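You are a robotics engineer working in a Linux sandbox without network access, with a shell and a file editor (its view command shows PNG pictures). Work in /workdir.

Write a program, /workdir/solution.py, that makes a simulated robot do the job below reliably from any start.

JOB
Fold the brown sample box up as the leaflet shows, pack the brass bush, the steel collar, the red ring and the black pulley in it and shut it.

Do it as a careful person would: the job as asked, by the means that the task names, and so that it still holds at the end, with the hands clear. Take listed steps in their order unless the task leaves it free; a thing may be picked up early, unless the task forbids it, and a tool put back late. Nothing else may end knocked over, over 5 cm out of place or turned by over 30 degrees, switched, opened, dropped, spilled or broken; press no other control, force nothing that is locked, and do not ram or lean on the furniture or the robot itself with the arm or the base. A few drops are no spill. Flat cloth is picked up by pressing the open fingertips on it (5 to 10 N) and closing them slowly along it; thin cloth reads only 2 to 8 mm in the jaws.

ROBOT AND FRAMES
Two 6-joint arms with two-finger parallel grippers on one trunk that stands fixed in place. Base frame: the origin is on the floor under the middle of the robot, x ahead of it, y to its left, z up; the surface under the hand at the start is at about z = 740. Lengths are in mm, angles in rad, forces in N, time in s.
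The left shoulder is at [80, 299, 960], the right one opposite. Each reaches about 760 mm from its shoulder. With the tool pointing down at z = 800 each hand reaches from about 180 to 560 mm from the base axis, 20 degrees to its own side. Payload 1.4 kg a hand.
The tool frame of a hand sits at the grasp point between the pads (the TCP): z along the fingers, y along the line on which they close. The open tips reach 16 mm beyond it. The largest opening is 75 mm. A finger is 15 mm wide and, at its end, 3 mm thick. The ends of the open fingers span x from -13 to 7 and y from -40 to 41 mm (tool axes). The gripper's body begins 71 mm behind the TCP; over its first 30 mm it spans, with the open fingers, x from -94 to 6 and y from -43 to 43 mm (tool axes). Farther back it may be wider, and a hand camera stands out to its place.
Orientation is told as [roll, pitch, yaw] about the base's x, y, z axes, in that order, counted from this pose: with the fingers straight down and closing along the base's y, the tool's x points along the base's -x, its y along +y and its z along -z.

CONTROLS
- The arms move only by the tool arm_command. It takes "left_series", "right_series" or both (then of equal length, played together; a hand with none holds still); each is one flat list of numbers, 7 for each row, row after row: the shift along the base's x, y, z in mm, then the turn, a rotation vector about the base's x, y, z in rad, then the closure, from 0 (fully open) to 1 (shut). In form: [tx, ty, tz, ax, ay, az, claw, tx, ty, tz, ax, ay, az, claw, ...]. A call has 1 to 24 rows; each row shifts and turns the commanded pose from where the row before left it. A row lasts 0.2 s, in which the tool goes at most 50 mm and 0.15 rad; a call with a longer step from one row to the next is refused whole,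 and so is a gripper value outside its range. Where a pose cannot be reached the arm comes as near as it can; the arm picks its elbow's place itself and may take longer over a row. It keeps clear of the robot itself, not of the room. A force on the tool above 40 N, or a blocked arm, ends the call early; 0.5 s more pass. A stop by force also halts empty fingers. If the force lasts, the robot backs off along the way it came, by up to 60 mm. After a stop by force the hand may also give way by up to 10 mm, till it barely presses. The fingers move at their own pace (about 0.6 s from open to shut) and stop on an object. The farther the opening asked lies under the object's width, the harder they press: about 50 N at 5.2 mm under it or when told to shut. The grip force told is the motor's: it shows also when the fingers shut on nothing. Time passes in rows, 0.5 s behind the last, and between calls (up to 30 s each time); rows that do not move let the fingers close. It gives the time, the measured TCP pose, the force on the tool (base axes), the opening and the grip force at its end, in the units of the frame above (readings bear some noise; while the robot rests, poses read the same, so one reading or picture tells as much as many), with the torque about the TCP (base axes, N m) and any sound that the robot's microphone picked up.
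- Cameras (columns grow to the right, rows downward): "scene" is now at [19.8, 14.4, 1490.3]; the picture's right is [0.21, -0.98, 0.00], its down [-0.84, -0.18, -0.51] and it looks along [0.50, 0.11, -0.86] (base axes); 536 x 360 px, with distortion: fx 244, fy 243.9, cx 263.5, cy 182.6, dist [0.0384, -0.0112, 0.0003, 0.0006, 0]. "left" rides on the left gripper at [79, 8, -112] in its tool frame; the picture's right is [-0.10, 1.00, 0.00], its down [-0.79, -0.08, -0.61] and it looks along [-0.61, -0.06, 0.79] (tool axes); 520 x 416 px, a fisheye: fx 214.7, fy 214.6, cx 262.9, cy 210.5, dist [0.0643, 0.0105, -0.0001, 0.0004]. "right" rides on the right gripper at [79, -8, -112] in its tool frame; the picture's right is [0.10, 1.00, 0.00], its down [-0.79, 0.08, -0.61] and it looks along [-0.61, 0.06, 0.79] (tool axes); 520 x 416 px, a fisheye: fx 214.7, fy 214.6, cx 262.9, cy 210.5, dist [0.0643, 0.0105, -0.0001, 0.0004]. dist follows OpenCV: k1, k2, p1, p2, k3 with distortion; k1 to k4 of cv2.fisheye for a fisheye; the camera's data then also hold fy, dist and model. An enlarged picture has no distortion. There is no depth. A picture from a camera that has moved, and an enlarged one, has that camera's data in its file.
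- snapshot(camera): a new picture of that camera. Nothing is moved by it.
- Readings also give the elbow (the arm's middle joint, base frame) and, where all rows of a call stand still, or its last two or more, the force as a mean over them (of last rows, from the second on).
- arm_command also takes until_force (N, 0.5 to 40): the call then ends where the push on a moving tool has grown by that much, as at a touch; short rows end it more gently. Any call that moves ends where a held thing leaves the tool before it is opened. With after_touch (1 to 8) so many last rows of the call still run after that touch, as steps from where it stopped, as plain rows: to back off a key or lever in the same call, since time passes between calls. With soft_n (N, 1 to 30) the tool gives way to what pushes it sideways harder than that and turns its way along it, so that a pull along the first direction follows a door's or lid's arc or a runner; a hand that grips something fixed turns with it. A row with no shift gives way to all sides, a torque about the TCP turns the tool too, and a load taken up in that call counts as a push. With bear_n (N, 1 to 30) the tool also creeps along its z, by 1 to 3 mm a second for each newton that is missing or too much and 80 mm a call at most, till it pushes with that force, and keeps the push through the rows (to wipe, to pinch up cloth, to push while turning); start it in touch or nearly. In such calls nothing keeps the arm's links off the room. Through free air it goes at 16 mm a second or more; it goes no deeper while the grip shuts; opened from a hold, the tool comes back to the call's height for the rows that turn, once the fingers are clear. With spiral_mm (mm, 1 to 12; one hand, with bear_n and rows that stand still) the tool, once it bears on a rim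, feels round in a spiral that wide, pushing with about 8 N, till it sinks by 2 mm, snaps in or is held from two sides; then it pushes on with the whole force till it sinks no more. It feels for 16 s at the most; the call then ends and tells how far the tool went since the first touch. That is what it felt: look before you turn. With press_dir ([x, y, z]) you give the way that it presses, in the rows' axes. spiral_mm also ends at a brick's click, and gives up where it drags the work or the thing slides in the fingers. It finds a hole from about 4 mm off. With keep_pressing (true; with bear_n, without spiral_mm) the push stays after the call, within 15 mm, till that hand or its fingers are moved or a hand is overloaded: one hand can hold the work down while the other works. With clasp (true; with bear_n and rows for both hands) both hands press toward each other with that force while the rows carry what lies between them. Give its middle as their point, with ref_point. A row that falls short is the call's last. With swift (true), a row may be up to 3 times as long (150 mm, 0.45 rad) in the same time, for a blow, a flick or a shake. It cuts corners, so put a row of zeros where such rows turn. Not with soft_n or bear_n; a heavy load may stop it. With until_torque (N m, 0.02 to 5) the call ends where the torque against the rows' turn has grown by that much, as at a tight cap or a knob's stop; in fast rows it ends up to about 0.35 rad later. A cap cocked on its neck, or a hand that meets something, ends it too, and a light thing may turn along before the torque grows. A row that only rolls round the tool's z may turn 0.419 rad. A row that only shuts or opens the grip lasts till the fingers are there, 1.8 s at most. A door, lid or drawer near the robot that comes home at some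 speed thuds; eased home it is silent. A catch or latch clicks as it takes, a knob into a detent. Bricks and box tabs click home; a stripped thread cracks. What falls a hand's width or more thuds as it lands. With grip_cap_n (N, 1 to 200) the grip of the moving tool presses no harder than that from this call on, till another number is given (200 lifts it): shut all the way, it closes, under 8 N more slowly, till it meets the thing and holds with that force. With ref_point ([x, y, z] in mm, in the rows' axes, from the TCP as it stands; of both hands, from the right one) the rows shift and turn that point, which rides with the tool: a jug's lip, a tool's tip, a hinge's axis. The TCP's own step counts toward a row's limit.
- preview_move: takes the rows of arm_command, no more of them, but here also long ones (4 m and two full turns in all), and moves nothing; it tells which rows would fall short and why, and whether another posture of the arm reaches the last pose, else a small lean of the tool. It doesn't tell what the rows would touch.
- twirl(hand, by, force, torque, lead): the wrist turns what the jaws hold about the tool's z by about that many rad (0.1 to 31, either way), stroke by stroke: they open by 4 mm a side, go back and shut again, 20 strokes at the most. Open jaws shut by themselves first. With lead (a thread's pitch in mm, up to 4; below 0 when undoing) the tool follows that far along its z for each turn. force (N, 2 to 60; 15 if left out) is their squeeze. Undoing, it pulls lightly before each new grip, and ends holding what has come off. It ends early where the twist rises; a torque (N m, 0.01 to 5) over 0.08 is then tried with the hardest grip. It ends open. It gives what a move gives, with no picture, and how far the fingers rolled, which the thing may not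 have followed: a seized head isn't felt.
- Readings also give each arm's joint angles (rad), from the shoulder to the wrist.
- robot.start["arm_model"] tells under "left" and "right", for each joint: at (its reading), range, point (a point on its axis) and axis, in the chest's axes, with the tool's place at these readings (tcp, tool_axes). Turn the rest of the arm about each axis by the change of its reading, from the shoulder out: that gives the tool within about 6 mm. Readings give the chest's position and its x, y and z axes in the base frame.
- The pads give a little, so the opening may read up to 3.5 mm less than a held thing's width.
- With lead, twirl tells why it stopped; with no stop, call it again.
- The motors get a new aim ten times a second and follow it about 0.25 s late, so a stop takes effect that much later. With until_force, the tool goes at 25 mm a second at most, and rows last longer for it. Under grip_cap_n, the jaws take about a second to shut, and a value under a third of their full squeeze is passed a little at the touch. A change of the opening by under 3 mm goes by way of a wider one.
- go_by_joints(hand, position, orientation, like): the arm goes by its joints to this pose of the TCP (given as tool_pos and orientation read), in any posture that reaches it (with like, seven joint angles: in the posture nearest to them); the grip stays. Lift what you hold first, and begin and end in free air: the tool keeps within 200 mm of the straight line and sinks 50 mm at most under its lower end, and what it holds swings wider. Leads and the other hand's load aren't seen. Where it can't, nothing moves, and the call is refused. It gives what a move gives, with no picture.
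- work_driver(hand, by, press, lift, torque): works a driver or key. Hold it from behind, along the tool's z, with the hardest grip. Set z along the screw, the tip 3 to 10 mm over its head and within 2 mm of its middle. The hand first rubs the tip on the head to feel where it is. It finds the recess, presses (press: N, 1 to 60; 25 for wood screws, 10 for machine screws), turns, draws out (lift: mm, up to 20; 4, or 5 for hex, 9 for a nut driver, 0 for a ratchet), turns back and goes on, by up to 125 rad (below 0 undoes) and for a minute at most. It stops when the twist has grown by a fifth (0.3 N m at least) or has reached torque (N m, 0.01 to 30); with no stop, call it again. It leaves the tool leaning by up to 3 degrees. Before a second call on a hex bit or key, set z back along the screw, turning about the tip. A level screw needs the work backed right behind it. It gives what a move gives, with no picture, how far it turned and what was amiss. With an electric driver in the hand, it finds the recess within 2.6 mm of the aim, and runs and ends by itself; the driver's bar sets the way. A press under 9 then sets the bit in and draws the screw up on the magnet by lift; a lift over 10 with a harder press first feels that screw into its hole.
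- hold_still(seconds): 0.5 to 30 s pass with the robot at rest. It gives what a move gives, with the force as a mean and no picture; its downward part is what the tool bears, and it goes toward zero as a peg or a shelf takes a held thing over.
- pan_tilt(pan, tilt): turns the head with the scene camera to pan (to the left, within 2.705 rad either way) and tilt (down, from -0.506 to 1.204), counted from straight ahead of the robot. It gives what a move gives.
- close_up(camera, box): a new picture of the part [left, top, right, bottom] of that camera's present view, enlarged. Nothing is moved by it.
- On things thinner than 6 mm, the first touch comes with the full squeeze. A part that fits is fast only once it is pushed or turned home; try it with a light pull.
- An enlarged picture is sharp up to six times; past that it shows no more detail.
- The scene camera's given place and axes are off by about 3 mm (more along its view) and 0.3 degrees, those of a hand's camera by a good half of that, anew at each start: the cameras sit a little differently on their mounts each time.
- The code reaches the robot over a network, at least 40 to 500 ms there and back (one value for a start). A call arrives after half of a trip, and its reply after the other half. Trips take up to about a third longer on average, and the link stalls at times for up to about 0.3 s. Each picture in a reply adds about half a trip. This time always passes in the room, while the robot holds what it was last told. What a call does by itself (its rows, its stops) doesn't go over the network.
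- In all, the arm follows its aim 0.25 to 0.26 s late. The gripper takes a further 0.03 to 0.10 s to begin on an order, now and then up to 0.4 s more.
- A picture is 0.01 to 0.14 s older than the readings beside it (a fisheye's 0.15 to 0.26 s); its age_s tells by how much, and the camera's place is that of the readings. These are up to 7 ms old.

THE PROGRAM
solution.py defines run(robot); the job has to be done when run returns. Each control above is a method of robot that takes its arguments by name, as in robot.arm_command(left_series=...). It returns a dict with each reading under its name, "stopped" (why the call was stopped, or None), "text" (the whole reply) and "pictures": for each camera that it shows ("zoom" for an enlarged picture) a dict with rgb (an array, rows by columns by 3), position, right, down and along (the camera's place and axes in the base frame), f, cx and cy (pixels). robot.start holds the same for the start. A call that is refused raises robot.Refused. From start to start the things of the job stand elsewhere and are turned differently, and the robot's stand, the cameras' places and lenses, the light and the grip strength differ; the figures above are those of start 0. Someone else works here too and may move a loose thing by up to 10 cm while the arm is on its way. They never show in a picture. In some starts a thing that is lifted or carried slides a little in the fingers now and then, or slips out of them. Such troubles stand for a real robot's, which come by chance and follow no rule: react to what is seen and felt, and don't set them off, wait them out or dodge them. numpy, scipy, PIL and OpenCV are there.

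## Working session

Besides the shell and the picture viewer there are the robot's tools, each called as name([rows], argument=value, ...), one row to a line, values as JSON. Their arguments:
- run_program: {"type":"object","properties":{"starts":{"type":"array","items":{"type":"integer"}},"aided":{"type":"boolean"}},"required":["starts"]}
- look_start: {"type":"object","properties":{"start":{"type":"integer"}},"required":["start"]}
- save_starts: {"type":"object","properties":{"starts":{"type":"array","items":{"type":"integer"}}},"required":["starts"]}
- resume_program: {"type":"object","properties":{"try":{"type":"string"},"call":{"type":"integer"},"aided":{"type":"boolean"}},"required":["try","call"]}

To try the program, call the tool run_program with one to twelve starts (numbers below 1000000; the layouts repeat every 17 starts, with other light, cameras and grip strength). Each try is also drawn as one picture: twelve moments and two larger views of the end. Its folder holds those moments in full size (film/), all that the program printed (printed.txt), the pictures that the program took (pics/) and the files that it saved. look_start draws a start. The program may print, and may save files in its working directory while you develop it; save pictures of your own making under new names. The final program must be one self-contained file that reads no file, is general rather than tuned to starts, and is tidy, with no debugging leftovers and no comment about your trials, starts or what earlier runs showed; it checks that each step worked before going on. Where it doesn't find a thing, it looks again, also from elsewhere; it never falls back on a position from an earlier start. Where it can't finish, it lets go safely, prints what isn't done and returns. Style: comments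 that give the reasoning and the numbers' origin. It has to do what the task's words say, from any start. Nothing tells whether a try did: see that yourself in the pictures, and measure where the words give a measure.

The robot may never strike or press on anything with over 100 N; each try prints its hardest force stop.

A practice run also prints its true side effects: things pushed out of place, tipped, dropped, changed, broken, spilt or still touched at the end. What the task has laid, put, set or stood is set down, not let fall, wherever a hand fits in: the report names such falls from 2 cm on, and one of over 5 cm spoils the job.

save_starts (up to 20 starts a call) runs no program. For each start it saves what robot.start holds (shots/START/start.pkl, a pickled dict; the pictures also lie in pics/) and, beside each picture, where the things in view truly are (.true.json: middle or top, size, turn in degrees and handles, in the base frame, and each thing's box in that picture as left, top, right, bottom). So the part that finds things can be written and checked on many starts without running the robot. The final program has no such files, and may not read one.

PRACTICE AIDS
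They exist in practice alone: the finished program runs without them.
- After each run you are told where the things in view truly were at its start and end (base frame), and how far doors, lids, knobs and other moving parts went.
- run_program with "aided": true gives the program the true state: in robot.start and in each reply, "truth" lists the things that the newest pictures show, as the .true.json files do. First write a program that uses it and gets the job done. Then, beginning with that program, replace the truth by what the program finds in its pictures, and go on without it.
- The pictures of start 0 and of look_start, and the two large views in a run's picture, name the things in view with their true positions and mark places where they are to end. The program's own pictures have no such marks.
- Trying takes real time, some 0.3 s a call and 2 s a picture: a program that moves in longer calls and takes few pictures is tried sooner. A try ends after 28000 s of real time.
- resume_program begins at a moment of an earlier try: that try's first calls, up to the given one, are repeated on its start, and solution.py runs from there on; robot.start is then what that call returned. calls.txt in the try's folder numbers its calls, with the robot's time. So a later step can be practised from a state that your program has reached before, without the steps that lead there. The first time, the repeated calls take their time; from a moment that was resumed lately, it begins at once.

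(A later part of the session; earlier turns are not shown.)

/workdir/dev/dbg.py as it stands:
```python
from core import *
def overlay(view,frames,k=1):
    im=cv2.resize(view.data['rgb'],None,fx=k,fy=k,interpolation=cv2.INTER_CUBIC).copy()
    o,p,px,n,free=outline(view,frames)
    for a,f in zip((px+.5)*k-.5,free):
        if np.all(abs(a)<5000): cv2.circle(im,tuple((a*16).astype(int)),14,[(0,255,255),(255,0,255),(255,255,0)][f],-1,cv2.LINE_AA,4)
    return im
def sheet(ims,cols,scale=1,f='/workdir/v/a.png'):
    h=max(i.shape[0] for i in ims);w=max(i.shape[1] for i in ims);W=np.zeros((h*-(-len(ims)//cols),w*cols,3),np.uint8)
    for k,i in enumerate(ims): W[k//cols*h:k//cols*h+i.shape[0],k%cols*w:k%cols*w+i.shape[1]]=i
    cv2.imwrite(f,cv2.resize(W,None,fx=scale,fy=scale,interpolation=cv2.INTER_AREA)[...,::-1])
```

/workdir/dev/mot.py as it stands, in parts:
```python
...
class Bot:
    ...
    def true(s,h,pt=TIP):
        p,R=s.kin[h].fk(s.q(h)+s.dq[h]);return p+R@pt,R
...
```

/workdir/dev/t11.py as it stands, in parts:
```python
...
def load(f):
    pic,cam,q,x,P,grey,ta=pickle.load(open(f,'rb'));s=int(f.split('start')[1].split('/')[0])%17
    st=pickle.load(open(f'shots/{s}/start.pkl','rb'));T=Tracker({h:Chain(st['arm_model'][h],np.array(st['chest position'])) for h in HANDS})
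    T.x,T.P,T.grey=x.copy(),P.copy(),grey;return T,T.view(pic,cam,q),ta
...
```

```bash
cd /workdir; cat dev/rig.py; cat dev/lab.py; cat solution.py
```

```text
import re
from core import *

# ---------------------------------------------------------------- moving

TIP = np.array([0, 0, 16.])                         # end of the shut fingers, in the tool frame
STIFFNESS = np.array([80, 80, 80, 10, 10, 10]) * 1e3  # N mm per rad, from how far a pushing arm trails its aim
DOWN = np.diag([-1., 1, -1])                        # tool axes with the fingers straight down


class Trouble(Exception):
    """A move or a step did not go as planned."""


def leaning(yaw, lean=0, toward=0):
    """Tool turned by yaw about the vertical, its body then leant toward a compass direction (all degrees)."""
    return from_vector(rad(lean) * turn(Z, rad(toward)) @ Y) @ turn(Z, rad(yaw)) @ DOWN


class Rig:
    """The robot, with what has been seen of its errors and of the box."""

    def __init__(self, robot):
        self.robot, self.reply = robot, robot.start
        chest = np.array(robot.start['chest position'])
        self.chains = {h: Chain(robot.start['arm_model'][h], chest) for h in HANDS}
        self.box = Tracker(self.chains)
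        self.sent = {h: read_pose(self.reply, h) for h in HANDS}
        self.opening = {h: 75. for h in HANDS}
        self.lag = {h: np.zeros(6) for h in HANDS}

    def call(self, name, **arguments):
        reply = getattr(self.robot, name)(**arguments)
        self.reply = {**self.reply, **reply}
        return reply

    def joints(self, hand):
        read = np.array(self.reply[hand + '_joint angles'])[Chain.USED]
        return self.chains[hand].inverse(*read_pose(self.reply, hand), read)[0]

    def width(self, hand):
        return self.reply[hand + '_grip_width']

    def where(self, hand, at=TIP):
        """True place of a point of the tool, and the tool's true axes."""
        p, R = self.chains[hand].forward(self.joints(hand) + self.box.offsets(hand))[:2]
        return p + R @ at, R

    def picture(self, camera):
        picture = self.call('snapshot', camera=camera)['pictures'][camera]
        return self.box.view(picture, camera, self.joints(camera) if camera in HANDS else None)

    def look(self, camera):
        """Bring the box up to date from a new picture; the head camera helps where a hand's has lost it."""
        for eye in (camera, 'scene', camera):
            if self.box.follow(self.picture(eye)) and eye == camera:
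                return
        raise Trouble('the box is not recognised')

    def solve(self, hand, point, R, at=TIP):
        """True joint angles that put the tool point `at` on `point`; None where there are none."""
        now = self.joints(hand)
        for seed in (now, np.r_[now[:5], 0]):
            q, miss = self.chains[hand].inverse(point - R @ at, R, seed)
            if miss < 1:
                return q

    def reaches(self, hand, poses, spare=0.06):
        """Whether all (point, R) are within reach with `spare` rad left in each joint for sag and pushing."""
        low, high = self.chains[hand].range.T + self.box.offsets(hand)
        solutions = (self.solve(hand, *pose) for pose in poses)
        return all(q is not None and (q > low + spare).all() and (q < high - spare).all() for q in solutions)

    def aim(self, hand, point, R, at=TIP, force=None, moment=0, opening=None):
        """The pose to send so that the tool point `at` truly comes to `point` and exerts a force (N) and a
        moment (N mm) there: the joints are springs, so each is sent its torque's worth beyond the place."""
        chain, q = self.chains[hand], self.solve(hand, point, R, at)
        if q is None:
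            raise Trouble(f'the {hand} hand does not reach {np.round(point)}')
        if force is not None:
            points, axes = chain.forward(q)[2:]
            q = q + (axes * (np.cross(point - points, force) + moment)).sum(1) / STIFFNESS
        return *chain.forward(q - self.box.offsets(hand) + self.lag[hand])[:2], opening

    def rows(self, hand, way, step, spin):
        (p, R), opening, rows = self.sent[hand], self.opening[hand], []
        for p1, R1, opening1 in way:
            opening1 = opening if opening1 is None else opening1
            swing = to_vector(R1 @ R.T)
            n = int(max(1, np.ceil(np.linalg.norm(p1 - p) / step), np.ceil(np.linalg.norm(swing) / spin)))
            # The fingers open in step with the way, but shut in one go: only that gives their full squeeze.
            first = min(opening1, max(opening, self.width(hand))) if opening1 > opening else opening1
            rows += [[*(p1 - p) / n, *swing / n, 1 - w / 75] for w in np.linspace(first, opening1, n + 1)[1:]]
            p, R, opening = p1, R1, opening1
        return rows

    def move(self, ways, step=45, spin=0.14, **options):
        """Send each hand along its way, a list of aims, by at most `step` mm and `spin` rad a row."""
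        series = {h: self.rows(h, way, step, spin) for h, way in ways.items()}
        count = max(map(len, series.values()))
        for rows in series.values():
            rows += [[0] * 6 + rows[-1][6:]] * (count - len(rows))
        for first in range(0, count, 24):
            part = {h: np.array(rows[first:first + 24]) for h, rows in series.items()}
            reply = self.call('arm_command', **{h + '_series': rows.ravel().tolist() for h, rows in part.items()},
                              **options)
            for h, rows in part.items():
                p, R = self.sent[h]
                for row in rows:
                    p, R = p + row[:3], from_vector(row[3:6]) @ R
                self.sent[h], self.opening[h] = (p, R), 75 * (1 - rows[-1, 6])
                if 'commanded pose is now the measured' in reply['text']:
                    self.sent[h] = read_pose(reply, h)
            short = np.array(re.findall(r'short by ([\d.]+) mm and ([\d.]+) rad', reply['text']) or [[0, 0]], float)
            if reply['stopped'] or (short.max(0) > [2, 0.12]).any():
                raise Trouble(reply['stopped'] or 'a pose was out of reach')

    def push(self, hand, way, **options):
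        """A move on which card may spring out of the jaws: that stops the robot, but here it is no loss."""
        for _ in range(4):
            try:
                return self.move({hand: way}, **options)
            except Trouble as trouble:
                if 'left the tool' not in str(trouble):
                    raise
                way = way[-1:]

    def wait(self, seconds):
        self.call('hold_still', seconds=seconds)

    def grip(self, hand, opening, **options):
        self.move({hand: [(*self.sent[hand], opening)]}, **options)

    def route(self, hand, point, R, at=TIP, opening=None, clear=70):
        """Aims that take the hand up till its tips are `clear` mm over the bench, across and down to a pose.
        The way across is straight in the joints, so that no joint meets its end on it."""
        chain = self.chains[hand]

        def raised(p, R):
            return p + Z * max(0, TABLE + clear - (p + R @ TIP)[2]), R

        goal = self.aim(hand, point, R, at, opening=opening)
        first = chain.inverse(*raised(*self.sent[hand]), self.joints(hand))[0]
        last = chain.inverse(*raised(*goal[:2]), self.solve(hand, point, R, at))[0]
        count = int(abs(last - first).max() / 0.4) + 2
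        way = [(*raised(*chain.forward(q)[:2]), None) for q in np.linspace(first, last, count)]
        return way[:-1] + [(*way[-1][:2], opening), goal]

    def learn_lag(self, hand):
        """In free air the gap between the aim and the reading is sag and friction; later aims allow for it."""
        q = self.joints(hand)
        self.lag[hand] = self.chains[hand].inverse(*self.sent[hand], q)[0] - q

    def travel(self, hand, point, R, at=TIP, opening=None, clear=70):
        self.move({hand: self.route(hand, point, R, at, opening, clear)}, grip_cap_n=200)
        self.learn_lag(hand)

    def settle(self, hand, point, R, at=TIP, within=1.5, tries=2):
        """Go the last bit to a pose in free air and work off what sag and friction leave of the way."""
        for _ in range(tries):
            self.move({hand: [self.aim(hand, point, R, at)]}, step=15)
            self.learn_lag(hand)
            if np.linalg.norm(self.where(hand, at)[0] - point) < within:
                break

    def insist(self, hand, point, R, at, force, moment=0, within=2.5):
        """Under load the soft arm stops short of a place: aim beyond it by what is missing, 12 mm at most."""
        beyond = np.zeros(3)
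        for _ in range(2):
            missing = point - self.where(hand, at)[0]
            if np.linalg.norm(missing) < within:
                break
            beyond += unit(missing) * min(np.linalg.norm(missing), 6)
            self.move({hand: [self.aim(hand, point + beyond, R, at, force, moment)]}, step=8)
"""Development wrapper: log, truth, overlays, resume."""
import pickle, glob, os, time, traceback
import rig as _rig
from rig import *
from dbg import overlay
np.set_printoptions(precision=1,suppress=True,linewidth=200)
LOG=open('log.txt','w')
def log(*a): print(*a,file=LOG,flush=True)
SHORT={'right side':'side+','left side':'side-','right front ear':'front ear+','left front ear':'front ear-','right back ear':'back ear+','left back ear':'back ear-','front wall':'front','wall top':'top','inner wall':'inner','back wall':'back','lid':'lid','lid flap':'flap','right lid wing':'wing+','left lid wing':'wing-'}
AB={n:''.join(w[0] for w in n.split())+(n[-1] if n[-1] in '+-' else n[1]) for n in HINGES}
START=int(os.getcwd().split('start')[-1]) if 'start' in os.getcwd() else -1
CUR=[None];_follow=Tracker.follow
def follow(box,view):
    r=_follow(box,view);s=CUR[0]
    if s: cv2.imwrite(f'ov{s.n:03d}.png',overlay(view,box.frames())[...,::-1]);log('  look',view.camera,'%.2f %d d%d'%box.share,s.state())
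    return r
Tracker.follow=follow
class Lab(Rig):
    def __init__(s,robot):
        s.truth={};s.n=0;s.rec=[];s.np=0;s.resumed=False
        if robot.start['t']>0.5:
            r=robot.start;best=(1e9,)
            for f in sorted(glob.glob(f'/workdir/runs/*start{START}/state.pkl'))[-40:]:
                fh=open(f,'rb')
                while True:
                    try: key,blob=pickle.load(fh)
                    except Exception: break
                    d=abs(r['t']-key[0])*.05+sum(np.linalg.norm(np.array(r[h+'_tool_pos'])-k) for h,k in zip(HANDS,key[1:]))
                    if d<=best[0]+1e-9: best=(d,blob,f)
            s.__dict__.update(pickle.loads(best[1]));s.robot=robot;s.reply={**s.reply,**r};s.resumed=True;log('resumed',round(best[0],2),best[2],'call',s.n)
        else: Rig.__init__(s,robot)
        s.note(robot.start)
    def note(s,r):
        for t in r.get('truth',[]): s.truth[t['name']]=t
    def save(s):
        s.job={k:v for k,v in s.jobref.__dict__.items() if k not in('rig','box')};d={k:v for k,v in s.__dict__.items() if k not in('robot','reply','jobref')};d['reply']={k:v for k,v in s.reply.items() if k not in('pictures','truth','text')}
        with open('state.pkl','ab') as f: pickle.dump(((s.reply['t'],*[np.array(s.reply[h+'_tool_pos']) for h in HANDS]),pickle.dumps(d)),f)
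    def call(s,name,**k):
        s.save()
        r=Rig.call(s,name,**k);s.n+=1;s.note(r)
        if name=='arm_command':
            extra=[l for l in r['text'].split('\n') if l and not l.startswith(('t:','left_','right_','chest','head','left joints','right joints','stops so far'))]
            if extra: log('   >',s.n,' | '.join(extra)[:220])
        return r
    def ta(s): return {SHORT[n[17:]]:t['now'] for n,t in s.truth.items() if 'now' in t and n[17:] in SHORT}
    def tpose(s):
        b=s.truth['brown sample box'];return np.array([*b['centre'][:2],rad(b['yaw'])])
    def state(s):
        p=s.box.pose;ta=s.ta();A=s.box.angles;o=f"#{s.n} t{s.reply['t']:.0f} box {p[0]:.0f},{p[1]:.0f},{deg(p[2])%360:.0f}"
        if 'brown sample box' in s.truth:
            b=s.truth['brown sample box'];o+=f" (true {b['centre'][0]:.0f},{b['centre'][1]:.0f},{b['yaw']%360:.0f} z{b['centre'][2]-740:.0f} tilt{b['tilt']})"
        return o+' '+' '.join(f"{AB[n]}={A[n]:.0f}"+(f"({ta[n]:.0f})" if n in ta else '') for n in HINGES if abs(A[n])>2 or abs(ta.get(n,0))>2)
    def picture(s,camera):
        view=Rig.picture(s,camera)
        pickle.dump((view.data,camera,view.q,s.box.x,s.box.P,s.box.grey,s.ta()),open(f'view{s.n:03d}.pkl','wb'))
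        CUR[0]=s;return view
    def report(s,h,name,tag):
        r=s.reply;ta=s.ta();log('   ',s.n,tag,name,'w%.1f g%.0f'%(s.width(h),r[h+'_grip_force']),'F',np.array(r[h+'_force']),'M',np.array(r[h+'_moment'])*10,' '.join(f'{AB[n]}={a:.1f}' for n,a in ta.items() if abs(a)>2 and (n==name or n in ancestry(name) or name in ancestry(n) or name=='front' and n[:4] in('side','fron') or name=='lid' and n[:4]!='fron')))
    def snap(s,camera,box=None):
        picture=(s.call('snapshot',camera=camera)['pictures'][camera] if box is None else s.call('close_up',camera=camera,box=box)['pictures']['zoom'])
        cv2.imwrite(f'ov{s.n:03d}.png',picture['rgb'][...,::-1])
def guarded(f):
    def run(robot):
        from steps import Folder
        g=Lab(robot);job=Folder(g)
        if g.resumed: job.__dict__.update(g.job);job.rig=g;job.box=g.box
        g.jobref=job
        try: f(g,job)
        except Exception: log(''.join(l+'\n' for l in traceback.format_exc().split('\n')[-14:] if '^^' not in l and '~~' not in l))
        g.save();log('END',g.state())
    return run
import sys
sys.path.insert(0,'/workdir/dev')
from lab import *
from steps import *
@guarded
def run(g,j):
    h=j.lead
    c=Crease(g,'front',camera=-X)
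    p,R=g.where(h);log((p-c.origin)@np.c_[c.out,Z,X])
    for th in (0,8,14,18,22,26,30,34):
        R=Crease(g,'front',camera=-X,pitch=-th).tool(0)
        log(th,g.reaches(h,[(p,R)],0.02))
        g.push(h,[g.aim(h,p,R,TIP,-16*Z,0,0)],step=8,spin=.05,grip_cap_n=10)
        q,R=g.where(h);g.report(h,'front','pitch %d is %.0f %s'%(th,deg(np.arcsin(-R[0,2])),((q-c.origin)@np.c_[c.out,Z,X]).round()))
        if th in(14,22,30): g.snap('scene',[260,130,380,220])
```

```bash
cd /workdir; cat dev/core.py
```

```text
import cv2
import numpy as np
from scipy.spatial import cKDTree
from scipy.spatial.transform import Rotation

rad, deg = np.radians, np.degrees
X, Y, Z = np.eye(3)
HANDS = ('left', 'right')
TABLE = 740.0   # height of the bench top, from the job sheet
CARD = 3.0      # thickness of the board


# ---------------------------------------------------------------- small geometry

def unit(v):
    return v / (np.linalg.norm(v, axis=-1, keepdims=True) + 1e-12)


def turn(axis, angle):
    """Rotation matrix about a unit axis."""
    c, s = np.cos(angle), np.sin(angle)
    x, y, z = axis
    k = 1 - c
    return np.array([[c + x * x * k, x * y * k - z * s, x * z * k + y * s],
                     [y * x * k + z * s, c + y * y * k, y * z * k - x * s],
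                     [z * x * k - y * s, z * y * k + x * s, c + z * z * k]])


def from_vector(v):
    angle = np.linalg.norm(v)
    return turn(np.asarray(v) / angle, angle) if angle > 1e-12 else np.eye(3)


def to_vector(R):
    return Rotation.from_matrix(R).as_rotvec()


def in_polygon(poly, pts):
    a, b, y = poly, np.roll(poly, -1, 0), pts[:, 1:2]
    rise = np.where(b[:, 1] == a[:, 1], 1e-9, b[:, 1] - a[:, 1])
    cross = ((a[:, 1] > y) != (b[:, 1] > y)) & (pts[:, :1] < a[:, 0] + (b[:, 0] - a[:, 0]) * (y - a[:, 1]) / rise)
    return cross.sum(1) % 2 == 1


# ---------------------------------------------------------------- the box

class Panel:
    """One flat piece of the blank. Its hinge runs through `at`; `out` points from there into the piece."""

    def __init__(self, parent, at, out, outline, slots=()):
        self.parent = parent
        self.at, self.out = np.array([*at, 0.]), np.array([*out, 0.])
        self.axis = np.cross(self.out, Z)
        self.poly = np.array(outline, float)
        self.width = ((self.poly - self.at[:2]) @ self.out[:2]).max()
        pts, normals, in_slot = [], [], []
        for k, ring in enumerate([self.poly, *map(np.array, slots)]):
            for a, b in zip(ring, np.roll(ring, -1, 0)):
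                length = np.linalg.norm(b - a)
                n = max(1, round(length / 6)) if length > 8 or k else 0
                pts += [[*(a + (b - a) * (i + .5) / n), 0] for i in range(n)]
                normals += [[(b - a)[1] / length, (a - b)[0] / length, 0]] * n
                in_slot += [k > 0] * n
        self.rim, self.rim_normal, self.in_slot = np.array(pts), np.array(normals), np.array(in_slot)
        low, high = self.poly.min(0) + 2, self.poly.max(0)
        grid = np.mgrid[low[0]:high[0]:9, low[1]:high[1]:9].reshape(2, -1).T
        grid = grid[in_polygon(self.poly, grid)]
        self.face = np.c_[grid, np.zeros(len(grid))]


def cut_pattern():
    """The blank as measured on enlarged pictures (mm). Origin: middle of the floor; v runs toward the lid."""
    def both(half):
        return half + [(-u, v) for u, v in half[::-1]]

    slots = [[(u, -72.7), (u, -68.3), (u + 37, -68.3), (u + 37, -72.7)] for u in (-69, 32)]
    p = {'floor': Panel(None, (0, 0), (0, 1), both([(91.5, -76.5), (91.5, 76.5)]), slots),
         'front': Panel('floor', (0, -76.5), (0, -1), both([(91.5, -125), (91.5, -76.5)])),
         'top': Panel('front', (0, -125), (0, -1), both([(89, -131), (89, -125)])),
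         'inner': Panel('top', (0, -131), (0, -1), both(
             [(33.5, -178), (35.5, -181), (65.5, -181), (67.5, -178), (86.3, -178), (88.7, -131)])),
         'back': Panel('floor', (0, 76.5), (0, 1), both([(91.5, 76.5), (91.5, 125)])),
         'lid': Panel('back', (0, 125), (0, 1), both([(87.5, 125), (87.5, 268)])),
         'flap': Panel('lid', (0, 268), (0, 1), both([(82, 268), (71, 307)]))}
    for s, k in ((1, '+'), (-1, '-')):
        def side(outline):
            return [(s * u, v) for u, v in outline][::s]

        p['side' + k] = Panel('floor', (s * 91.5, 0), (s, 0), side(
            [(91.5, -73.5), (139.5, -73.5), (139.5, 73.5), (91.5, 73.5)]))
        p['front ear' + k] = Panel('side' + k, (s * 116, -73.5), (0, -1), side(
            [(94.5, -133.5), (128, -133.5), (137.5, -113.5), (137.5, -73.5), (94.5, -73.5)]))
        p['back ear' + k] = Panel('side' + k, (s * 116, 73.5), (0, 1), side(
            [(94.5, 73.5), (137.5, 73.5), (137.5, 108.3), (128, 128.3), (94.5, 128.3)]))
        p['wing' + k] = Panel('lid', (s * 87.5, 210), (s, 0), side(
            [(87.5, 130.5), (95, 132), (103, 138), (116, 153), (127, 175), (127, 245), (87.5, 260)]))
    return p


PANELS = cut_pattern()
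HINGES = list(PANELS)[1:]


def ancestry(name):
    return [] if name == 'floor' else [name] + ancestry(PANELS[name].parent)


def place_panels(pose, angles):
    """For each panel (R, t) that takes points of the flat pattern (z = 0 mid-card) to the base frame."""
    frames = {'floor': (turn(Z, pose[2]), np.array([pose[0], pose[1], TABLE + CARD / 2]))}
    for name in HINGES:
        p = PANELS[name]
        R, t = frames[p.parent]
        fold = turn(p.axis, rad(angles[name]))
        frames[name] = R @ fold, t + R @ (p.at - fold @ p.at)
    return frames


def card_depth(frames, eye, pts):
    """How far along the ray from the eye through each point card is first met, in mm past that point."""
    rays = pts - eye
    far = np.linalg.norm(rays, axis=1)
    depth = np.full(len(pts), np.inf)
    for name, (R, t) in frames.items():
        o, d = (eye - t) @ R, rays @ R
        k = (np.sign(o[2]) * CARD / 2 - o[2]) / np.where(abs(d[:, 2]) < 1e-9, 1e-9, d[:, 2])
        hit = (k > 0) & in_polygon(PANELS[name].poly, o[:2] + d[:, :2] * k[:, None])
        depth[hit] = np.minimum(depth[hit], ((k - 1) * far)[hit])
    return depth


# ---------------------------------------------------------------- the arms

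class Chain:
    """Kinematics of one arm from robot.start['arm_model']; its third entry is a joint this arm lacks."""
    USED = [0, 1, 3, 4, 5, 6]

    def __init__(self, model, chest):
        self.at, self.range = np.array(model['at'])[self.USED], np.array(model['range'])[self.USED]
        self.point = np.array(model['point'])[self.USED] + chest
        self.axis = unit(np.array(model['axis'])[self.USED])
        self.tcp = np.array(model['tcp']) + chest
        self.R = Rotation.from_matrix(np.array(model['tool_axes']).T).as_matrix()

    def forward(self, q):
        """TCP, tool axes, and a point on and the direction of every joint's axis."""
        R, t, points, axes = np.eye(3), np.zeros(3), np.empty((6, 3)), np.empty((6, 3))
        for i in range(6):
            points[i], axes[i] = R @ self.point[i] + t, R @ self.axis[i]
            R = R @ turn(self.axis[i], q[i] - self.at[i])
            t = points[i] - R @ self.point[i]
        return R @ self.tcp + t, R @ self.R, points, axes

    def inverse(self, p, R, q):
        """Joint angles nearest to q for a tool pose, and the miss in mm (200 mm stand for 1 rad)."""
        for _ in range(40):
            p1, R1, points, axes = self.forward(q)
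            miss = np.r_[p - p1, 200 * to_vector(R @ R1.T)]
            if np.linalg.norm(miss) < 0.05:
                break
            J = np.c_[np.cross(axes, p1 - points), 200 * axes].T
            step = np.linalg.solve(J.T @ J + 25 * np.eye(6), J.T @ miss)
            q, before = np.clip(q + step * min(1, 0.5 / abs(step).max()), *self.range.T), q
            if abs(q - before).max() < 1e-4:
                break
        return q, np.linalg.norm(miss)


def read_pose(reply, hand):
    R = Rotation.from_euler('xyz', reply[hand + '_orientation']).as_matrix() @ np.diag([-1., 1, -1])
    return np.array(reply[hand + '_tool_pos']), R


# ---------------------------------------------------------------- pictures

class View:
    """A picture with its camera. `tint` is about +0.3 on brown card, 0 on grey and -0.3 on the green bench."""

    def __init__(self, picture, grey=None):
        self.data = picture
        self.eye = np.array(picture['position'], float)
        self.R = Rotation.from_matrix(np.array([picture[k] for k in ('right', 'down', 'along')]).T).as_matrix()
        self.rgb = cv2.GaussianBlur(picture['rgb'].astype(np.float32), (0, 0), 0.7)
        r, g, b = np.moveaxis(self.rgb + 8, 2, 0)
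        tint = np.log(r / np.sqrt(g * b))
        if grey is None:
            # Each camera has its own colour cast; the card is the commonest warm colour in a wide view.
            count, bins = np.histogram(tint[r > 50], np.arange(0.18, 0.5, 0.02))
            grey = bins[count.argmax()] + 0.01 - 0.3
        self.grey, self.tint = grey, (tint - grey).astype(np.float32)
        self.warmth = (r * np.exp(-grey) - (g + b) / 2).astype(np.float32)
        self.shade = np.log(r + g + b).astype(np.float32)

    def project(self, pts):
        d = self.data
        x, y, z = np.moveaxis((pts - self.eye) @ self.R, -1, 0)
        k = d.get('dist')
        if d.get('model') == 'fisheye':
            r = np.hypot(x, y) + 1e-9
            t = np.arctan2(r, z)
            scale = t * (1 + k[0] * t ** 2 + k[1] * t ** 4 + k[2] * t ** 6 + k[3] * t ** 8) / r
            a, b = x * scale, y * scale
        else:
            a, b = x / np.maximum(z, 1), y / np.maximum(z, 1)
            if d.get('model') == 'radial':
                r2 = np.minimum(a * a + b * b, 3)
                scale = 1 + k[0] * r2 + k[1] * r2 ** 2 + k[4] * r2 ** 3
                a, b = (a * scale + 2 * k[2] * a * b + k[3] * (r2 + 2 * a * a),
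                        b * scale + k[2] * (r2 + 2 * b * b) + 2 * k[3] * a * b)
        return np.stack([d['f'] * a + d['cx'], d.get('fy', d['f']) * b + d['cy']], -1)

    @staticmethod
    def sample(plane, px):
        """Values of an image plane at pixel positions of shape (n, m, 2); NaN outside the picture."""
        px = px.astype(np.float32)
        return cv2.remap(plane, px[..., 0], px[..., 1], cv2.INTER_LINEAR, borderValue=np.nan)


FREE, ON_CARD, SLOT = range(3)   # what lies behind an edge: the room, more card, the inside of a slot


def outline(view, frames):
    """Visible points on the card's edges: owner panel, place, pixel, outward image normal, kind of edge."""
    owner = np.concatenate([[i] * len(p.rim) for i, p in enumerate(PANELS.values())])
    slot = np.concatenate([p.in_slot for p in PANELS.values()])
    pts = np.concatenate([PANELS[n].rim @ R.T + t for n, (R, t) in frames.items()])
    out = np.concatenate([PANELS[n].rim_normal @ R.T for n, (R, t) in frames.items()])
    face = np.array([R[:, 2] for R, t in frames.values()])[owner]
    ray, along = unit(pts - view.eye), np.cross(face, out)
    across = unit(np.cross(along, ray))
    across *= np.sign((across * out).sum(1))[:, None]
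    # Of the two corners of the cut edge, the one that sticks out farther makes the outline.
    pts = pts + face * np.where(slot, 1, np.sign((face * across).sum(1)))[:, None] * CARD / 2
    behind = np.minimum(card_depth(frames, view.eye, pts + across), card_depth(frames, view.eye, pts + 5 * across))
    keep = ((behind > np.where(slot, -8, 12)) & (card_depth(frames, view.eye, pts - across) > -8)
            & (abs((along * ray).sum(1)) < 0.95) & (~slot | (np.linalg.norm(pts - view.eye, axis=1) < 1.3 * view.data['f'])))
    kind = np.where(slot, SLOT, np.where(np.isinf(behind), FREE, ON_CARD))
    owner, pts, across, along, kind = (a[keep] for a in (owner, pts, across, along, kind))
    px = view.project(pts)
    tangent = unit(view.project(pts + along) - px)
    normal = np.c_[tangent[:, 1], -tangent[:, 0]]
    normal *= np.sign((normal * (view.project(pts + across) - px)).sum(1))[:, None]
    return owner, pts, px, normal, kind


def edge_strength(view, px, normal, kind, reach):
    """Evidence (0..1) for a card edge at each half pixel within `reach` along the normals."""
    offsets = np.arange(-reach - 3, reach + 3.01, 0.5)
    line = px[:, None] + offsets[None, :, None] * normal[:, None]
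    tint, warmth, shade = (view.sample(plane, line) for plane in (view.tint, view.warmth, view.shade))
    with np.errstate(invalid='ignore'):
        inside, beyond, darker = tint[:, :-12] > 0.15, tint[:, 12:], shade[:, 4:-8] - shade[:, 8:-4]
        # The robot is dark grey: an edge against it is its own outline, not the card's.
        room = (beyond < -0.1) | ((beyond < 0.12) & (shade[:, :-12] - shade[:, 12:] < 0.8))
        step = (warmth[:, 4:-8] - warmth[:, 8:-4]) / (abs(warmth[:, :-12]) + abs(warmth[:, 12:]) + 15)
        evidence = np.choose(kind[:, None], [step * room, abs(darker) * 3 * (beyond > 0.15), darker.clip(0, 0.7)])
    return offsets[6:-6], np.nan_to_num(evidence * inside)


class Tracker:
    """Kalman filter over the box (place, turn, 14 creases) and the errors of both arms and the head camera.

    An arm's error is a set of joint offsets: a lasting part, and a part that holds near the last look only
    (play and sag change with the posture). So a look from a hand gives that hand's place relative to the box.
    """
    POSE, ANGLES, HEAD = slice(0, 3), slice(3, 17), slice(17, 23)
    LASTING = {'left': slice(23, 29), 'right': slice(29, 35)}
    LOCAL = {'left': slice(35, 41), 'right': slice(41, 47)}
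    LOCAL_SPREAD = np.array([.005, .005, .008, .015, .015, .015])

    def __init__(self, chains):
        self.chains = chains
        self.x = np.zeros(47)
        # The job sheet's figures: head camera 3 mm and 0.3 degrees, hands 2 to 6 degrees in all.
        self.P = np.diag(np.r_[20, 20, .1, [.3] * 14, [3] * 3, [.005] * 3, [.02, .03, .03, .05, .03, .03] * 2,
                               self.LOCAL_SPREAD, self.LOCAL_SPREAD] ** 2)
        self.grey = {}

    @property
    def pose(self):
        return self.x[self.POSE]

    @property
    def angles(self):
        return dict(zip(HINGES, self.x[self.ANGLES]))

    def frames(self, **changed):
        return place_panels(self.pose, {**self.angles, **changed})

    def offsets(self, hand):
        return self.x[self.LASTING[hand]] + self.x[self.LOCAL[hand]]

    def forget(self, index, value, spread):
        self.x[index] = value
        self.P[index, :] = self.P[:, index] = 0
        self.P[index, index] = np.square(spread)

    def set_angle(self, name, value, spread):
        self.forget(3 + HINGES.index(name), value, spread)

    def spread(self, name):
        i = 3 + HINGES.index(name)
        return np.sqrt(self.P[i, i])

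    def loosen(self, mm, turned):
        self.P[[0, 1, 2], [0, 1, 2]] += np.square([mm, mm, turned])

    def view(self, picture, camera, q=None):
        """Wrap a new picture; q: the joint readings of the hand that carries the camera."""
        view = View(picture, self.grey.get(camera))
        self.grey[camera] = view.grey
        view.camera, view.q, view.given = camera, q, (view.eye, view.R)
        if camera in HANDS:
            self.forget(np.r_[self.LOCAL[camera]], 0, self.LOCAL_SPREAD)
        self.correct(view)
        return view

    def correct(self, view):
        eye, R = view.given
        if view.camera in HANDS:
            chain = self.chains[view.camera]
            p0, R0 = chain.forward(view.q)[:2]
            p1, R1, view.points, view.axes = chain.forward(view.q + self.offsets(view.camera))
            view.eye, view.R = p1 + R1 @ R0.T @ (eye - p0), R1 @ R0.T @ R
        else:
            view.eye, view.R = eye + self.x[self.HEAD][:3], from_vector(self.x[self.HEAD][3:]) @ R

    def jacobian(self, view, frames, owner, pts, px, normal):
        """How far each outline point moves along its image normal for a unit change of each state."""
        g = np.stack([((view.project(pts + 0.1 * e) - px) * normal).sum(1) / 0.1 for e in np.eye(3)], 1)

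        def swing(point, axis):
            return (np.cross(axis, pts - point) * g).sum(1)

        J = np.zeros((len(pts), len(self.x)))
        J[:, :2], J[:, 2] = g[:, :2], swing(frames['floor'][1], Z)
        for i, name in enumerate(HINGES):
            R, t = frames[name]
            carried = np.array([name in ancestry(other) for other in PANELS])[owner]
            J[:, 3 + i] = carried * rad(swing(R @ PANELS[name].at + t, R @ PANELS[name].axis))
        if view.camera in HANDS:
            J[:, self.LASTING[view.camera]] = J[:, self.LOCAL[view.camera]] = np.stack(
                [-swing(p, a) for p, a in zip(view.points, view.axes)], 1)
        else:
            J[:, self.HEAD] = -np.c_[g, np.stack([swing(view.eye, e) for e in np.eye(3)], 1)]
        return J

    def fit(self, view, reaches=(24, 16, 10, 6, 4, 3, 2)):
        """Pull the model onto the edges in the picture; returns the share and number of edge points met."""
        x0, weight0 = self.x.copy(), np.linalg.inv(self.P)
        for reach in reaches:
            self.correct(view)
            frames = self.frames()
            owner, pts, px, normal, kind = outline(view, frames)
            if len(pts) < 10:
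                self.x = x0
                return 0, 0
            offsets, strength = edge_strength(view, px, normal, kind, reach)
            best = (strength * np.exp(-(offsets / (1.5 * reach)) ** 2)).argmax(1).clip(2, len(offsets) - 3)
            near = np.take_along_axis(strength, best[:, None] + np.arange(-2, 3), 1)
            peak = (near - near[:, 2:3] / 2).clip(0)
            error = offsets[best] + 0.5 * (peak @ np.arange(-2, 3)) / (peak.sum(1) + 1e-9)
            # Card on card is a faint cue that creases and shadows mimic: trust it only close up, and less.
            trust = (near[:, 2] > 0.15) * np.choose(kind, [1, 0.3 * (reach <= 6), 0.6 * (reach <= 10)])
            J = self.jacobian(view, frames, owner, pts, px, normal)
            sigma, step = max(reach / 3, 0.8), np.zeros(len(x0))
            for _ in range(6):
                # Neighbouring points share their errors, so four of them count as one.
                w = trust / (1 + ((error - J @ step) / (1.5 * sigma)) ** 2) ** 2 / sigma ** 2 / 4
                information = J.T @ (J * w[:, None]) + weight0
                step = np.linalg.solve(information, J.T @ (w * error) - weight0 @ (self.x - x0))
            self.x = self.x + step
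        self.P = np.linalg.inv(information)
        self.correct(view)
        met = (trust > 0) & (abs(error - J @ step) < 1.5)
        # A point that should be card but shows bench, or the other way round, speaks against the fit.
        with np.errstate(invalid='ignore'):
            tint = view.sample(view.tint, px[:, None] + np.array([-4, 4])[None, :, None] * normal[:, None])
            wrong = (kind != SLOT) & (tint[:, 0] < -0.15) | (kind == FREE) & (tint[:, 1] > 0.2)
        return met.sum() / max(1, met.sum() + (wrong & ~met).sum()), int((met & (kind != ON_CARD)).sum())

    def follow(self, view):
        """Fit a picture; where that goes badly, try again with more doubt about the creases and the place.
        A fit that stays bad is not believed. Returns whether the box was recognised."""
        x0, P0, best = self.x, self.P, (0, self.x, self.P)
        for doubt, radius in ((0, 0), (1, 0), (1, 48), (1, 132)):
            self.x, self.P = x0.copy(), P0.copy()
            self.loosen(12 * doubt, 0.06 * doubt)
            for name in HINGES:
                if doubt and self.spread(name) > 3:
                    self.set_angle(name, self.angles[name], 25)
            if radius:
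                self.correct(view)
                self.search(view, self.pose[:2], radius, self.pose[2] + rad(np.arange(-4, 5) * radius / 22))
            share, count = self.fit(view)
            if count > 30 and share > best[0] + 0.02:
                best = share, self.x, self.P
            if best[0] > 0.93:
                break
        self.x, self.P = best[1:] if best[0] > 0.8 else (x0, P0)
        self.correct(view)
        self.share = best[0], count, doubt + radius
        return best[0] > 0.8

    def search(self, view, centre, radius, turns):
        """Coarse place and turn of the box from its colour: card inside the outline, none just outside."""
        frames = place_panels((0, 0, 0), self.angles)
        inner = np.concatenate([PANELS[n].face @ R.T + t for n, (R, t) in frames.items()])[::4]
        outer = np.concatenate([(PANELS[n].rim + 12 * PANELS[n].rim_normal) @ R.T + t
                                for n, (R, t) in frames.items()])
        evidence = np.clip(view.tint / 0.2, -1, 1)
        best = (-np.inf, None)
        for pitch, spin in ((12, turns), (4, rad([-4, -2, 0, 2, 4]))):
            shifts = np.mgrid[-radius:radius + 1:pitch, -radius:radius + 1:pitch, :1].reshape(3, -1).T + [*centre, 0]
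            for yaw in spin + (0 if best[1] is None else best[1][2]):
                R = turn(Z, yaw)
                rim = outer[np.isinf(card_depth(frames, (view.eye - [*centre, 0]) @ R, outer))][::2]
                seen = [np.nan_to_num(view.sample(evidence, view.project(p @ R.T + shifts[:, None])))
                        for p in (inner, rim)]
                score = seen[0].mean(1) - seen[1].mean(1)
                if score.max() > best[0]:
                    best = score.max(), np.r_[shifts[score.argmax(), :2], yaw]
            centre, radius = best[1][:2], 12
        self.forget(np.arange(3), best[1], [8, 8, 0.04])
        return best[0]
```

```bash
cd /workdir; ls runs | tail -8; ls runs/046_start11 runs/045_start11; ls v | head -80; cat runs/045_start11/log.txt | cut -c1-220 | tail -30; cat runs/046_start11/log.txt | cut -c1-220 | tail -20
```

```text
039_start9
040_start11
041_start11
042_start11
043_start11
044_start11
045_start11
046_start11
runs/045_start11:
calls.txt
film
film.png
log.txt
ov219.png
ov220.png
ov228.png
ov232.png
pics
printed.txt
solution.py
state.pkl

runs/046_start11:
calls.txt
film
film.png
log.txt
ov224.png
ov227.png
ov230.png
pics
printed.txt
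solution.py
state.pkl
a.png
b.png
resumed 0.45 /workdir/runs/044_start11/state.pkl call 218
L 42.003817075772986 [5.8 8. ] {'camera': array([-1., -0., -0.]), 'along': 0, 'pitch': 0}
    221 rock 0 is 0 front w8.6 g28 F [ 2.   1.6 14.6] M [-0.5 -1.7 -0.2] s-=89.3 fe-=90.0 fr=90.5 to=60.5 in=119.0 s+=76.3 fe+=90.0
    222 rock 3 is 3 front w8.8 g29 F [ 0.2  1.5 16.4] M [ 4.  -1.2 -0.5] s-=89.3 fe-=90.0 fr=90.5 to=60.9 in=118.6 s+=76.3 fe+=90.0
    223 rock 7 is 5 front w9.7 g34 F [-1.7 -0.6 16.1] M [13.1  0.   0.5] s-=89.4 fe-=90.0 fr=90.5 to=61.9 in=117.7 s+=76.3 fe+=90.0
    224 rock 11 is 9 front w12.4 g33 F [ 1.2  0.  16.7] M [15.4  0.6  0.6] s-=89.4 fe-=90.0 fr=90.5 to=63.3 in=116.4 s+=76.3 fe+=90.0
    225 rock 15 is 13 front w15.5 g30 F [ 0.6 -0.1 15.3] M [14.7  2.   0.7] s-=89.5 fe-=90.0 fr=90.5 to=64.7 in=115.1 s+=76.3 fe+=90.0
    226 rock 20 is 18 front w19.1 g32 F [-0.4  0.5 15.4] M [14.1  1.3 -0.1] s-=89.5 fe-=90.0 fr=90.5 to=65.0 in=114.8 s+=76.3 fe+=90.0
    227 rock 25 is 23 front w22.3 g32 F [-1.6 -2.4 17. ] M [21.7 -3.   1.1] s-=89.5 fe-=90.0 fr=90.6 to=64.9 in=114.9 s+=76.3 fe+=90.0
   > 229 stopped in row 7 (right hand): the held thing left the tool; the commanded pose is now the measured one
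    231 open front w45.2 g1 F [-0.8 -0.2  0.3] M [ 0.   0.  -0.2] s-=86.9 fe-=88.5 fr=80.3 to=38.9 in=83.3 s+=86.9 fe+=88.5
#232 t468 box 393,-106,357 (true 398,-127,358 z2 tilt0) fr=43(80) to=9(39) in=67(83) s+=81(87) fe+=78(88) be+=75(74) s-=79(87) fe-=78(88) be-=79(77)
END #232 t468 box 393,-106,357 (true 398,-127,358 z2 tilt0) fr=43(80) to=9(39) in=67(83) s+=81(87) fe+=78(88) be+=75(74) s-=79(87) fe-=78(88) be-=79(77)
18 True
    225 pitch 18 is 16 [2. 7. 3.] front w9.0 g11 F [-5.3 -1.  14.5] M [  1.9 -11.3   0.9] s-=89.3 fe-=90.0 fr=90.5 to=60.6 in=118.8 s+=89.3 fe+=90.0
22 True
    226 pitch 22 is 16 [ 2.  7. 19.] front w9.0 g11 F [-7.8 -1.8 16.4] M [  3.8 -15.7   2.4] s-=89.3 fe-=90.0 fr=90.5 to=60.6 in=118.9 s+=89.3 fe+=90.0
26 True
    228 pitch 26 is 18 [ 3.  9. 28.] front w9.0 g11 F [-9.3 -1.8 17. ] M [  4.1 -20.6   5.1] s-=89.3 fe-=90.0 fr=90.5 to=60.5 in=119.0 s+=89.3 fe+=90.0
30 True
    229 pitch 30 is 20 [ 3. 13. 34.] front w9.2 g11 F [-9.4 -3.4 19.8] M [  4.2 -23.8   4.8] s-=89.3 fe-=90.0 fr=90.5 to=60.4 in=119.1 s+=89.2 fe+=90.0
34 False
Traceback (most recent call last):
  File "/workdir/dev/lab.py", line 68, in run
    try: f(g,job)
  File "solution.py", line 13, in run
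    g.push(h,[g.aim(h,p,R,TIP,-16*Z,0,0)],step=8,spin=.05,grip_cap_n=10)
  File "/workdir/dev/rig.py", line 79, in aim
    raise Trouble(f'the {hand} hand does not reach {np.round(point)}')
rig.Trouble: the right hand does not reach [ 387. -184.  749.]


END #230 t459 box 393,-106,357 (true 428,-112,4 z8 tilt4) fr=43(90) to=9(60) in=67(119) s+=81(89) fe+=78(90) be+=75(74) s-=79(89) fe-=78(90) be-=79(77)
```

```bash
cd /workdir; python3 -c "
import json,glob
f=sorted(glob.glob('shots/11/pics/*scene*.true.json')+glob.glob('shots/11/*scene*.true.json'))[0]
d=json.load(open(f))
for t in (d if isinstance(d,list) else d['things']): print(json.dumps(t)[:420])
"; cat dev/last.sh dev/lg.sh dev/m.py
```

```text
{"name": "brown sample box", "centre": [439.0, -64.0, 741.0], "size": [183.0, 153.0, 3.0], "yaw": 21.0, "tilt": 0, "foot_top_z": [740.0, 743.0], "box": [250, 171, 319, 236]}
{"name": "brass bush", "centre": [475.0, 361.0, 750.0], "size": [42.0, 42.0, 20.0], "yaw": -2.0, "tilt": 0, "foot_top_z": [740.0, 760.0], "box": [140, 185, 154, 198]}
{"name": "brown sample box inside", "top": [438.0, -62.0, 743.0], "size": [156.0, 116.0], "yaw": 21.0}
{"name": "steel collar", "centre": [533.0, -351.0, 748.0], "size": [40.0, 40.0, 17.0], "yaw": -146.0, "tilt": 0, "foot_top_z": [740.0, 757.0]}
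{"name": "red ring", "centre": [325.0, -337.0, 749.0], "size": [46.0, 46.0, 18.0], "yaw": 52.0, "tilt": 0, "foot_top_z": [740.0, 758.0], "box": [372, 226, 391, 243]}
{"name": "black pulley", "centre": [552.0, 215.0, 749.0], "size": [48.0, 48.0, 18.0], "yaw": -129.0, "tilt": 0, "foot_top_z": [740.0, 758.0], "box": [189, 163, 205, 178]}
{"name": "brown sample box left side", "centre": [331.0, -105.0, 741.0], "moves": "turns", "axis": [-0.35, 0.94, 0.0], "pivot": [353.0, -96.0, 741.0], "now": 0.0, "shut_open": [90.0, 0.0], "box": [272, 218, 326, 251]}
{"name": "brown sample box left front ear", "centre": [367.0, -201.0, 741.0], "handles": [[384.0, -218.0, 741.0]], "moves": "turns", "axis": [-0.94, -0.35, 0.0], "pivot": [356.0, -173.0, 741.0], "now": -0.0, "shut_open": [90.0, 0.0], "box": [318, 213, 342, 232]}
{"name": "brown sample box left back ear", "centre": [296.0, -11.0, 741.0], "handles": [[297.0, 12.0, 741.0]], "moves": "turns", "axis": [0.94, 0.35, 0.0], "pivot": [304.0, -36.0, 741.0], "now": 0.0, "shut_open": [90.0, 0.0], "box": [255, 236, 278, 255]}
{"name": "brown sample box front wall", "centre": [474.0, -158.0, 741.0], "moves": "turns", "axis": [-0.94, -0.35, 0.0], "pivot": [466.0, -136.0, 741.0], "now": -0.0, "shut_open": [90.0, 0.0], "box": [293, 166, 334, 218]}
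{"name": "brown sample box wall top", "centre": [484.0, -184.0, 741.0], "moves": "turns", "axis": [-0.94, -0.35, 0.0], "pivot": [483.0, -181.0, 741.0], "now": -0.0, "shut_open": [90.0, 0.0], "box": [307, 167, 335, 213]}
{"name": "brown sample box inner wall", "centre": [493.0, -209.0, 741.0], "handles": [[499.0, -224.0, 741.0]], "moves": "turns", "axis": [-0.94, -0.35, 0.0], "pivot": [485.0, -187.0, 741.0], "now": 0.0, "shut_open": [90.0, 0.0], "box": [309, 166, 348, 212]}
{"name": "brown sample box back wall", "centre": [404.0, 30.0, 741.0], "moves": "turns", "axis": [0.94, 0.35, 0.0], "pivot": [412.0, 8.0, 741.0], "now": -0.0, "shut_open": [90.0, 0.0], "box": [235, 185, 272, 242]}
{"name": "brown sample box left lid wing", "centre": [270.0, 86.0, 741.0], "handles": [[254.0, 91.0, 741.0]], "moves": "turns", "axis": [-0.35, 0.94, 0.0], "pivot": [288.0, 89.0, 741.0], "now": 0.0, "shut_open": [90.0, 0.0], "box": [208, 241, 253, 269]}
{"name": "brown sample box lid flap", "centre": [338.0, 205.0, 741.0], "handles": [[334.0, 216.0, 741.0]], "moves": "turns", "axis": [0.94, 0.35, 0.0], "pivot": [345.0, 187.0, 741.0], "now": 0.0, "shut_open": [90.0, 0.0], "box": [179, 207, 205, 258]}
{"name": "brown sample box right side", "centre": [547.0, -23.0, 741.0], "moves": "turns", "axis": [0.35, -0.94, 0.0], "pivot": [525.0, -32.0, 741.0], "now": 0.0, "shut_open": [90.0, 0.0], "box": [246, 161, 293, 184]}
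#!/bin/bash
# last.sh start cols scale nlog npics
d=$(ls -d /workdir/runs/*start${1:-0} | tail -1); echo $d; cat $d/log.txt | tail -n ${4:-40} | cut -c1-500
python3 /workdir/dev/m.py ${2:-3} ${3:-1} $(ls $d/ov*.png | tail -n ${5:-12})
#!/bin/bash
# lg.sh run [grep-pattern] [width]
for d in /workdir/runs/$1*; do echo "#### $d"; grep -E "${2:-.}" $d/log.txt | sed 's/  look //; s/ z[0-2] tilt0//' | cut -c1-${3:-200}; done
# montage: m.py cols scale files...
import sys
from PIL import Image, ImageDraw
cols=int(sys.argv[1]);sc=float(sys.argv[2]);fs=sys.argv[3:]
ims=[Image.open(f).convert('RGB') for f in fs]
ims=[i.resize((int(i.size[0]*sc),int(i.size[1]*sc)),Image.LANCZOS) for i in ims]
w=max(i.size[0] for i in ims);h=max(i.size[1] for i in ims)
W=Image.new('RGB',(w*cols,h*((len(ims)+cols-1)//cols)))
for k,i in enumerate(ims):
    ImageDraw.Draw(i).text((3,3),fs[k].split('/')[-1][:-4],fill=(255,255,0));W.paste(i,((k%cols)*w,(k//cols)*h))
W.save('/workdir/v/a.png')
```

View /workdir/runs/045_start11/film.png

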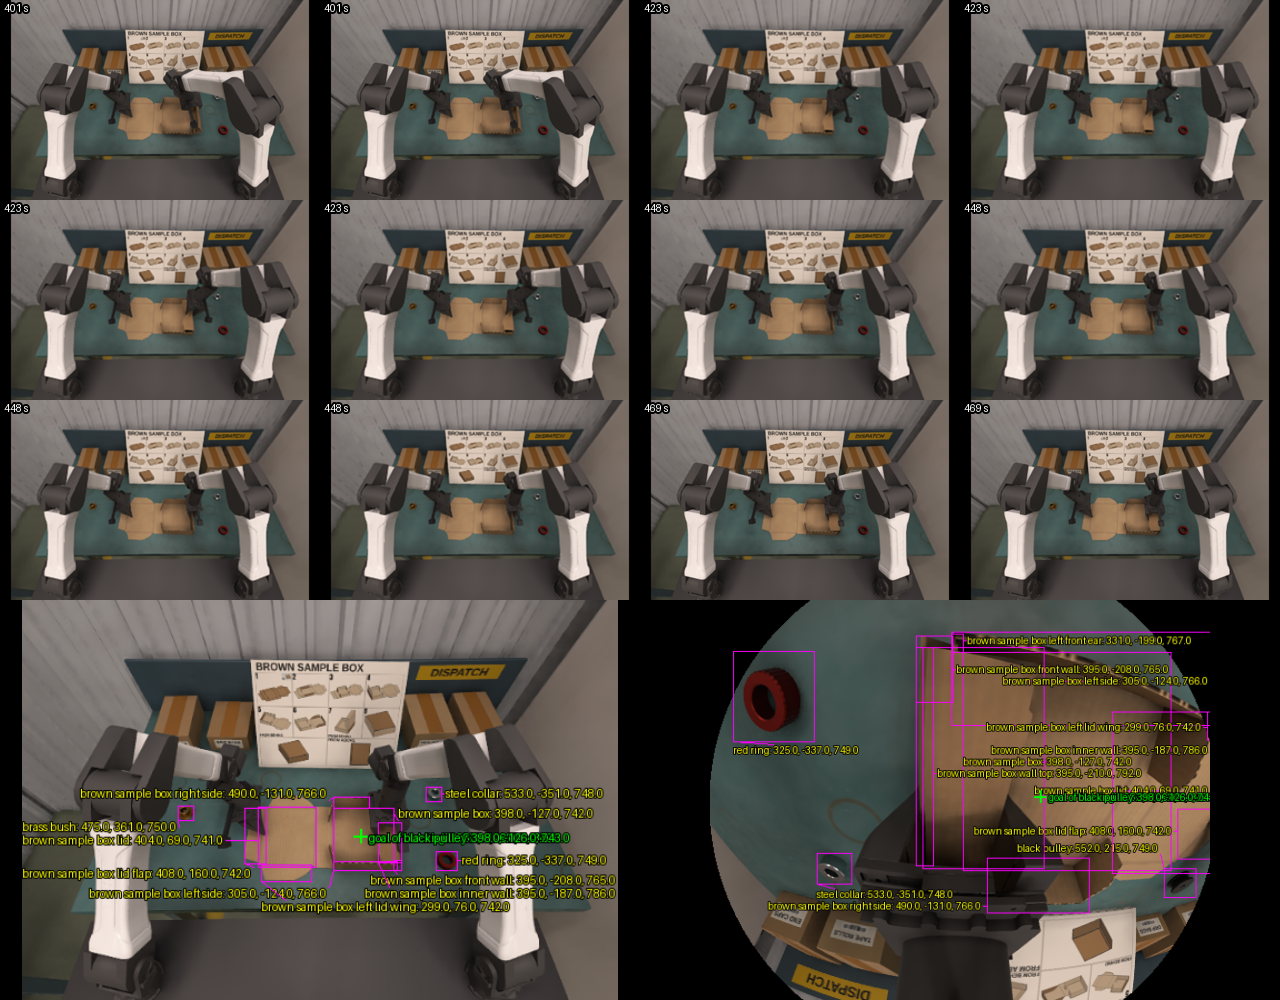

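```bash
cd /workdir; python3 dev/m.py 2 1 runs/045_start11/ov219.png runs/045_start11/ov220.png runs/045_start11/ov228.png runs/045_start11/ov232.png; ls pics | head; ls runs/00[2-4]*/ | head -60
```

```text
runs/002_start0/:
calls.txt
film
film.png
pics
printed.txt
solution.py

runs/003_start0/:
film
film.png
pics
printed.txt
solution.py

runs/004_start0/:
calls.txt
film
film.png
pics
printed.txt
solution.py
```

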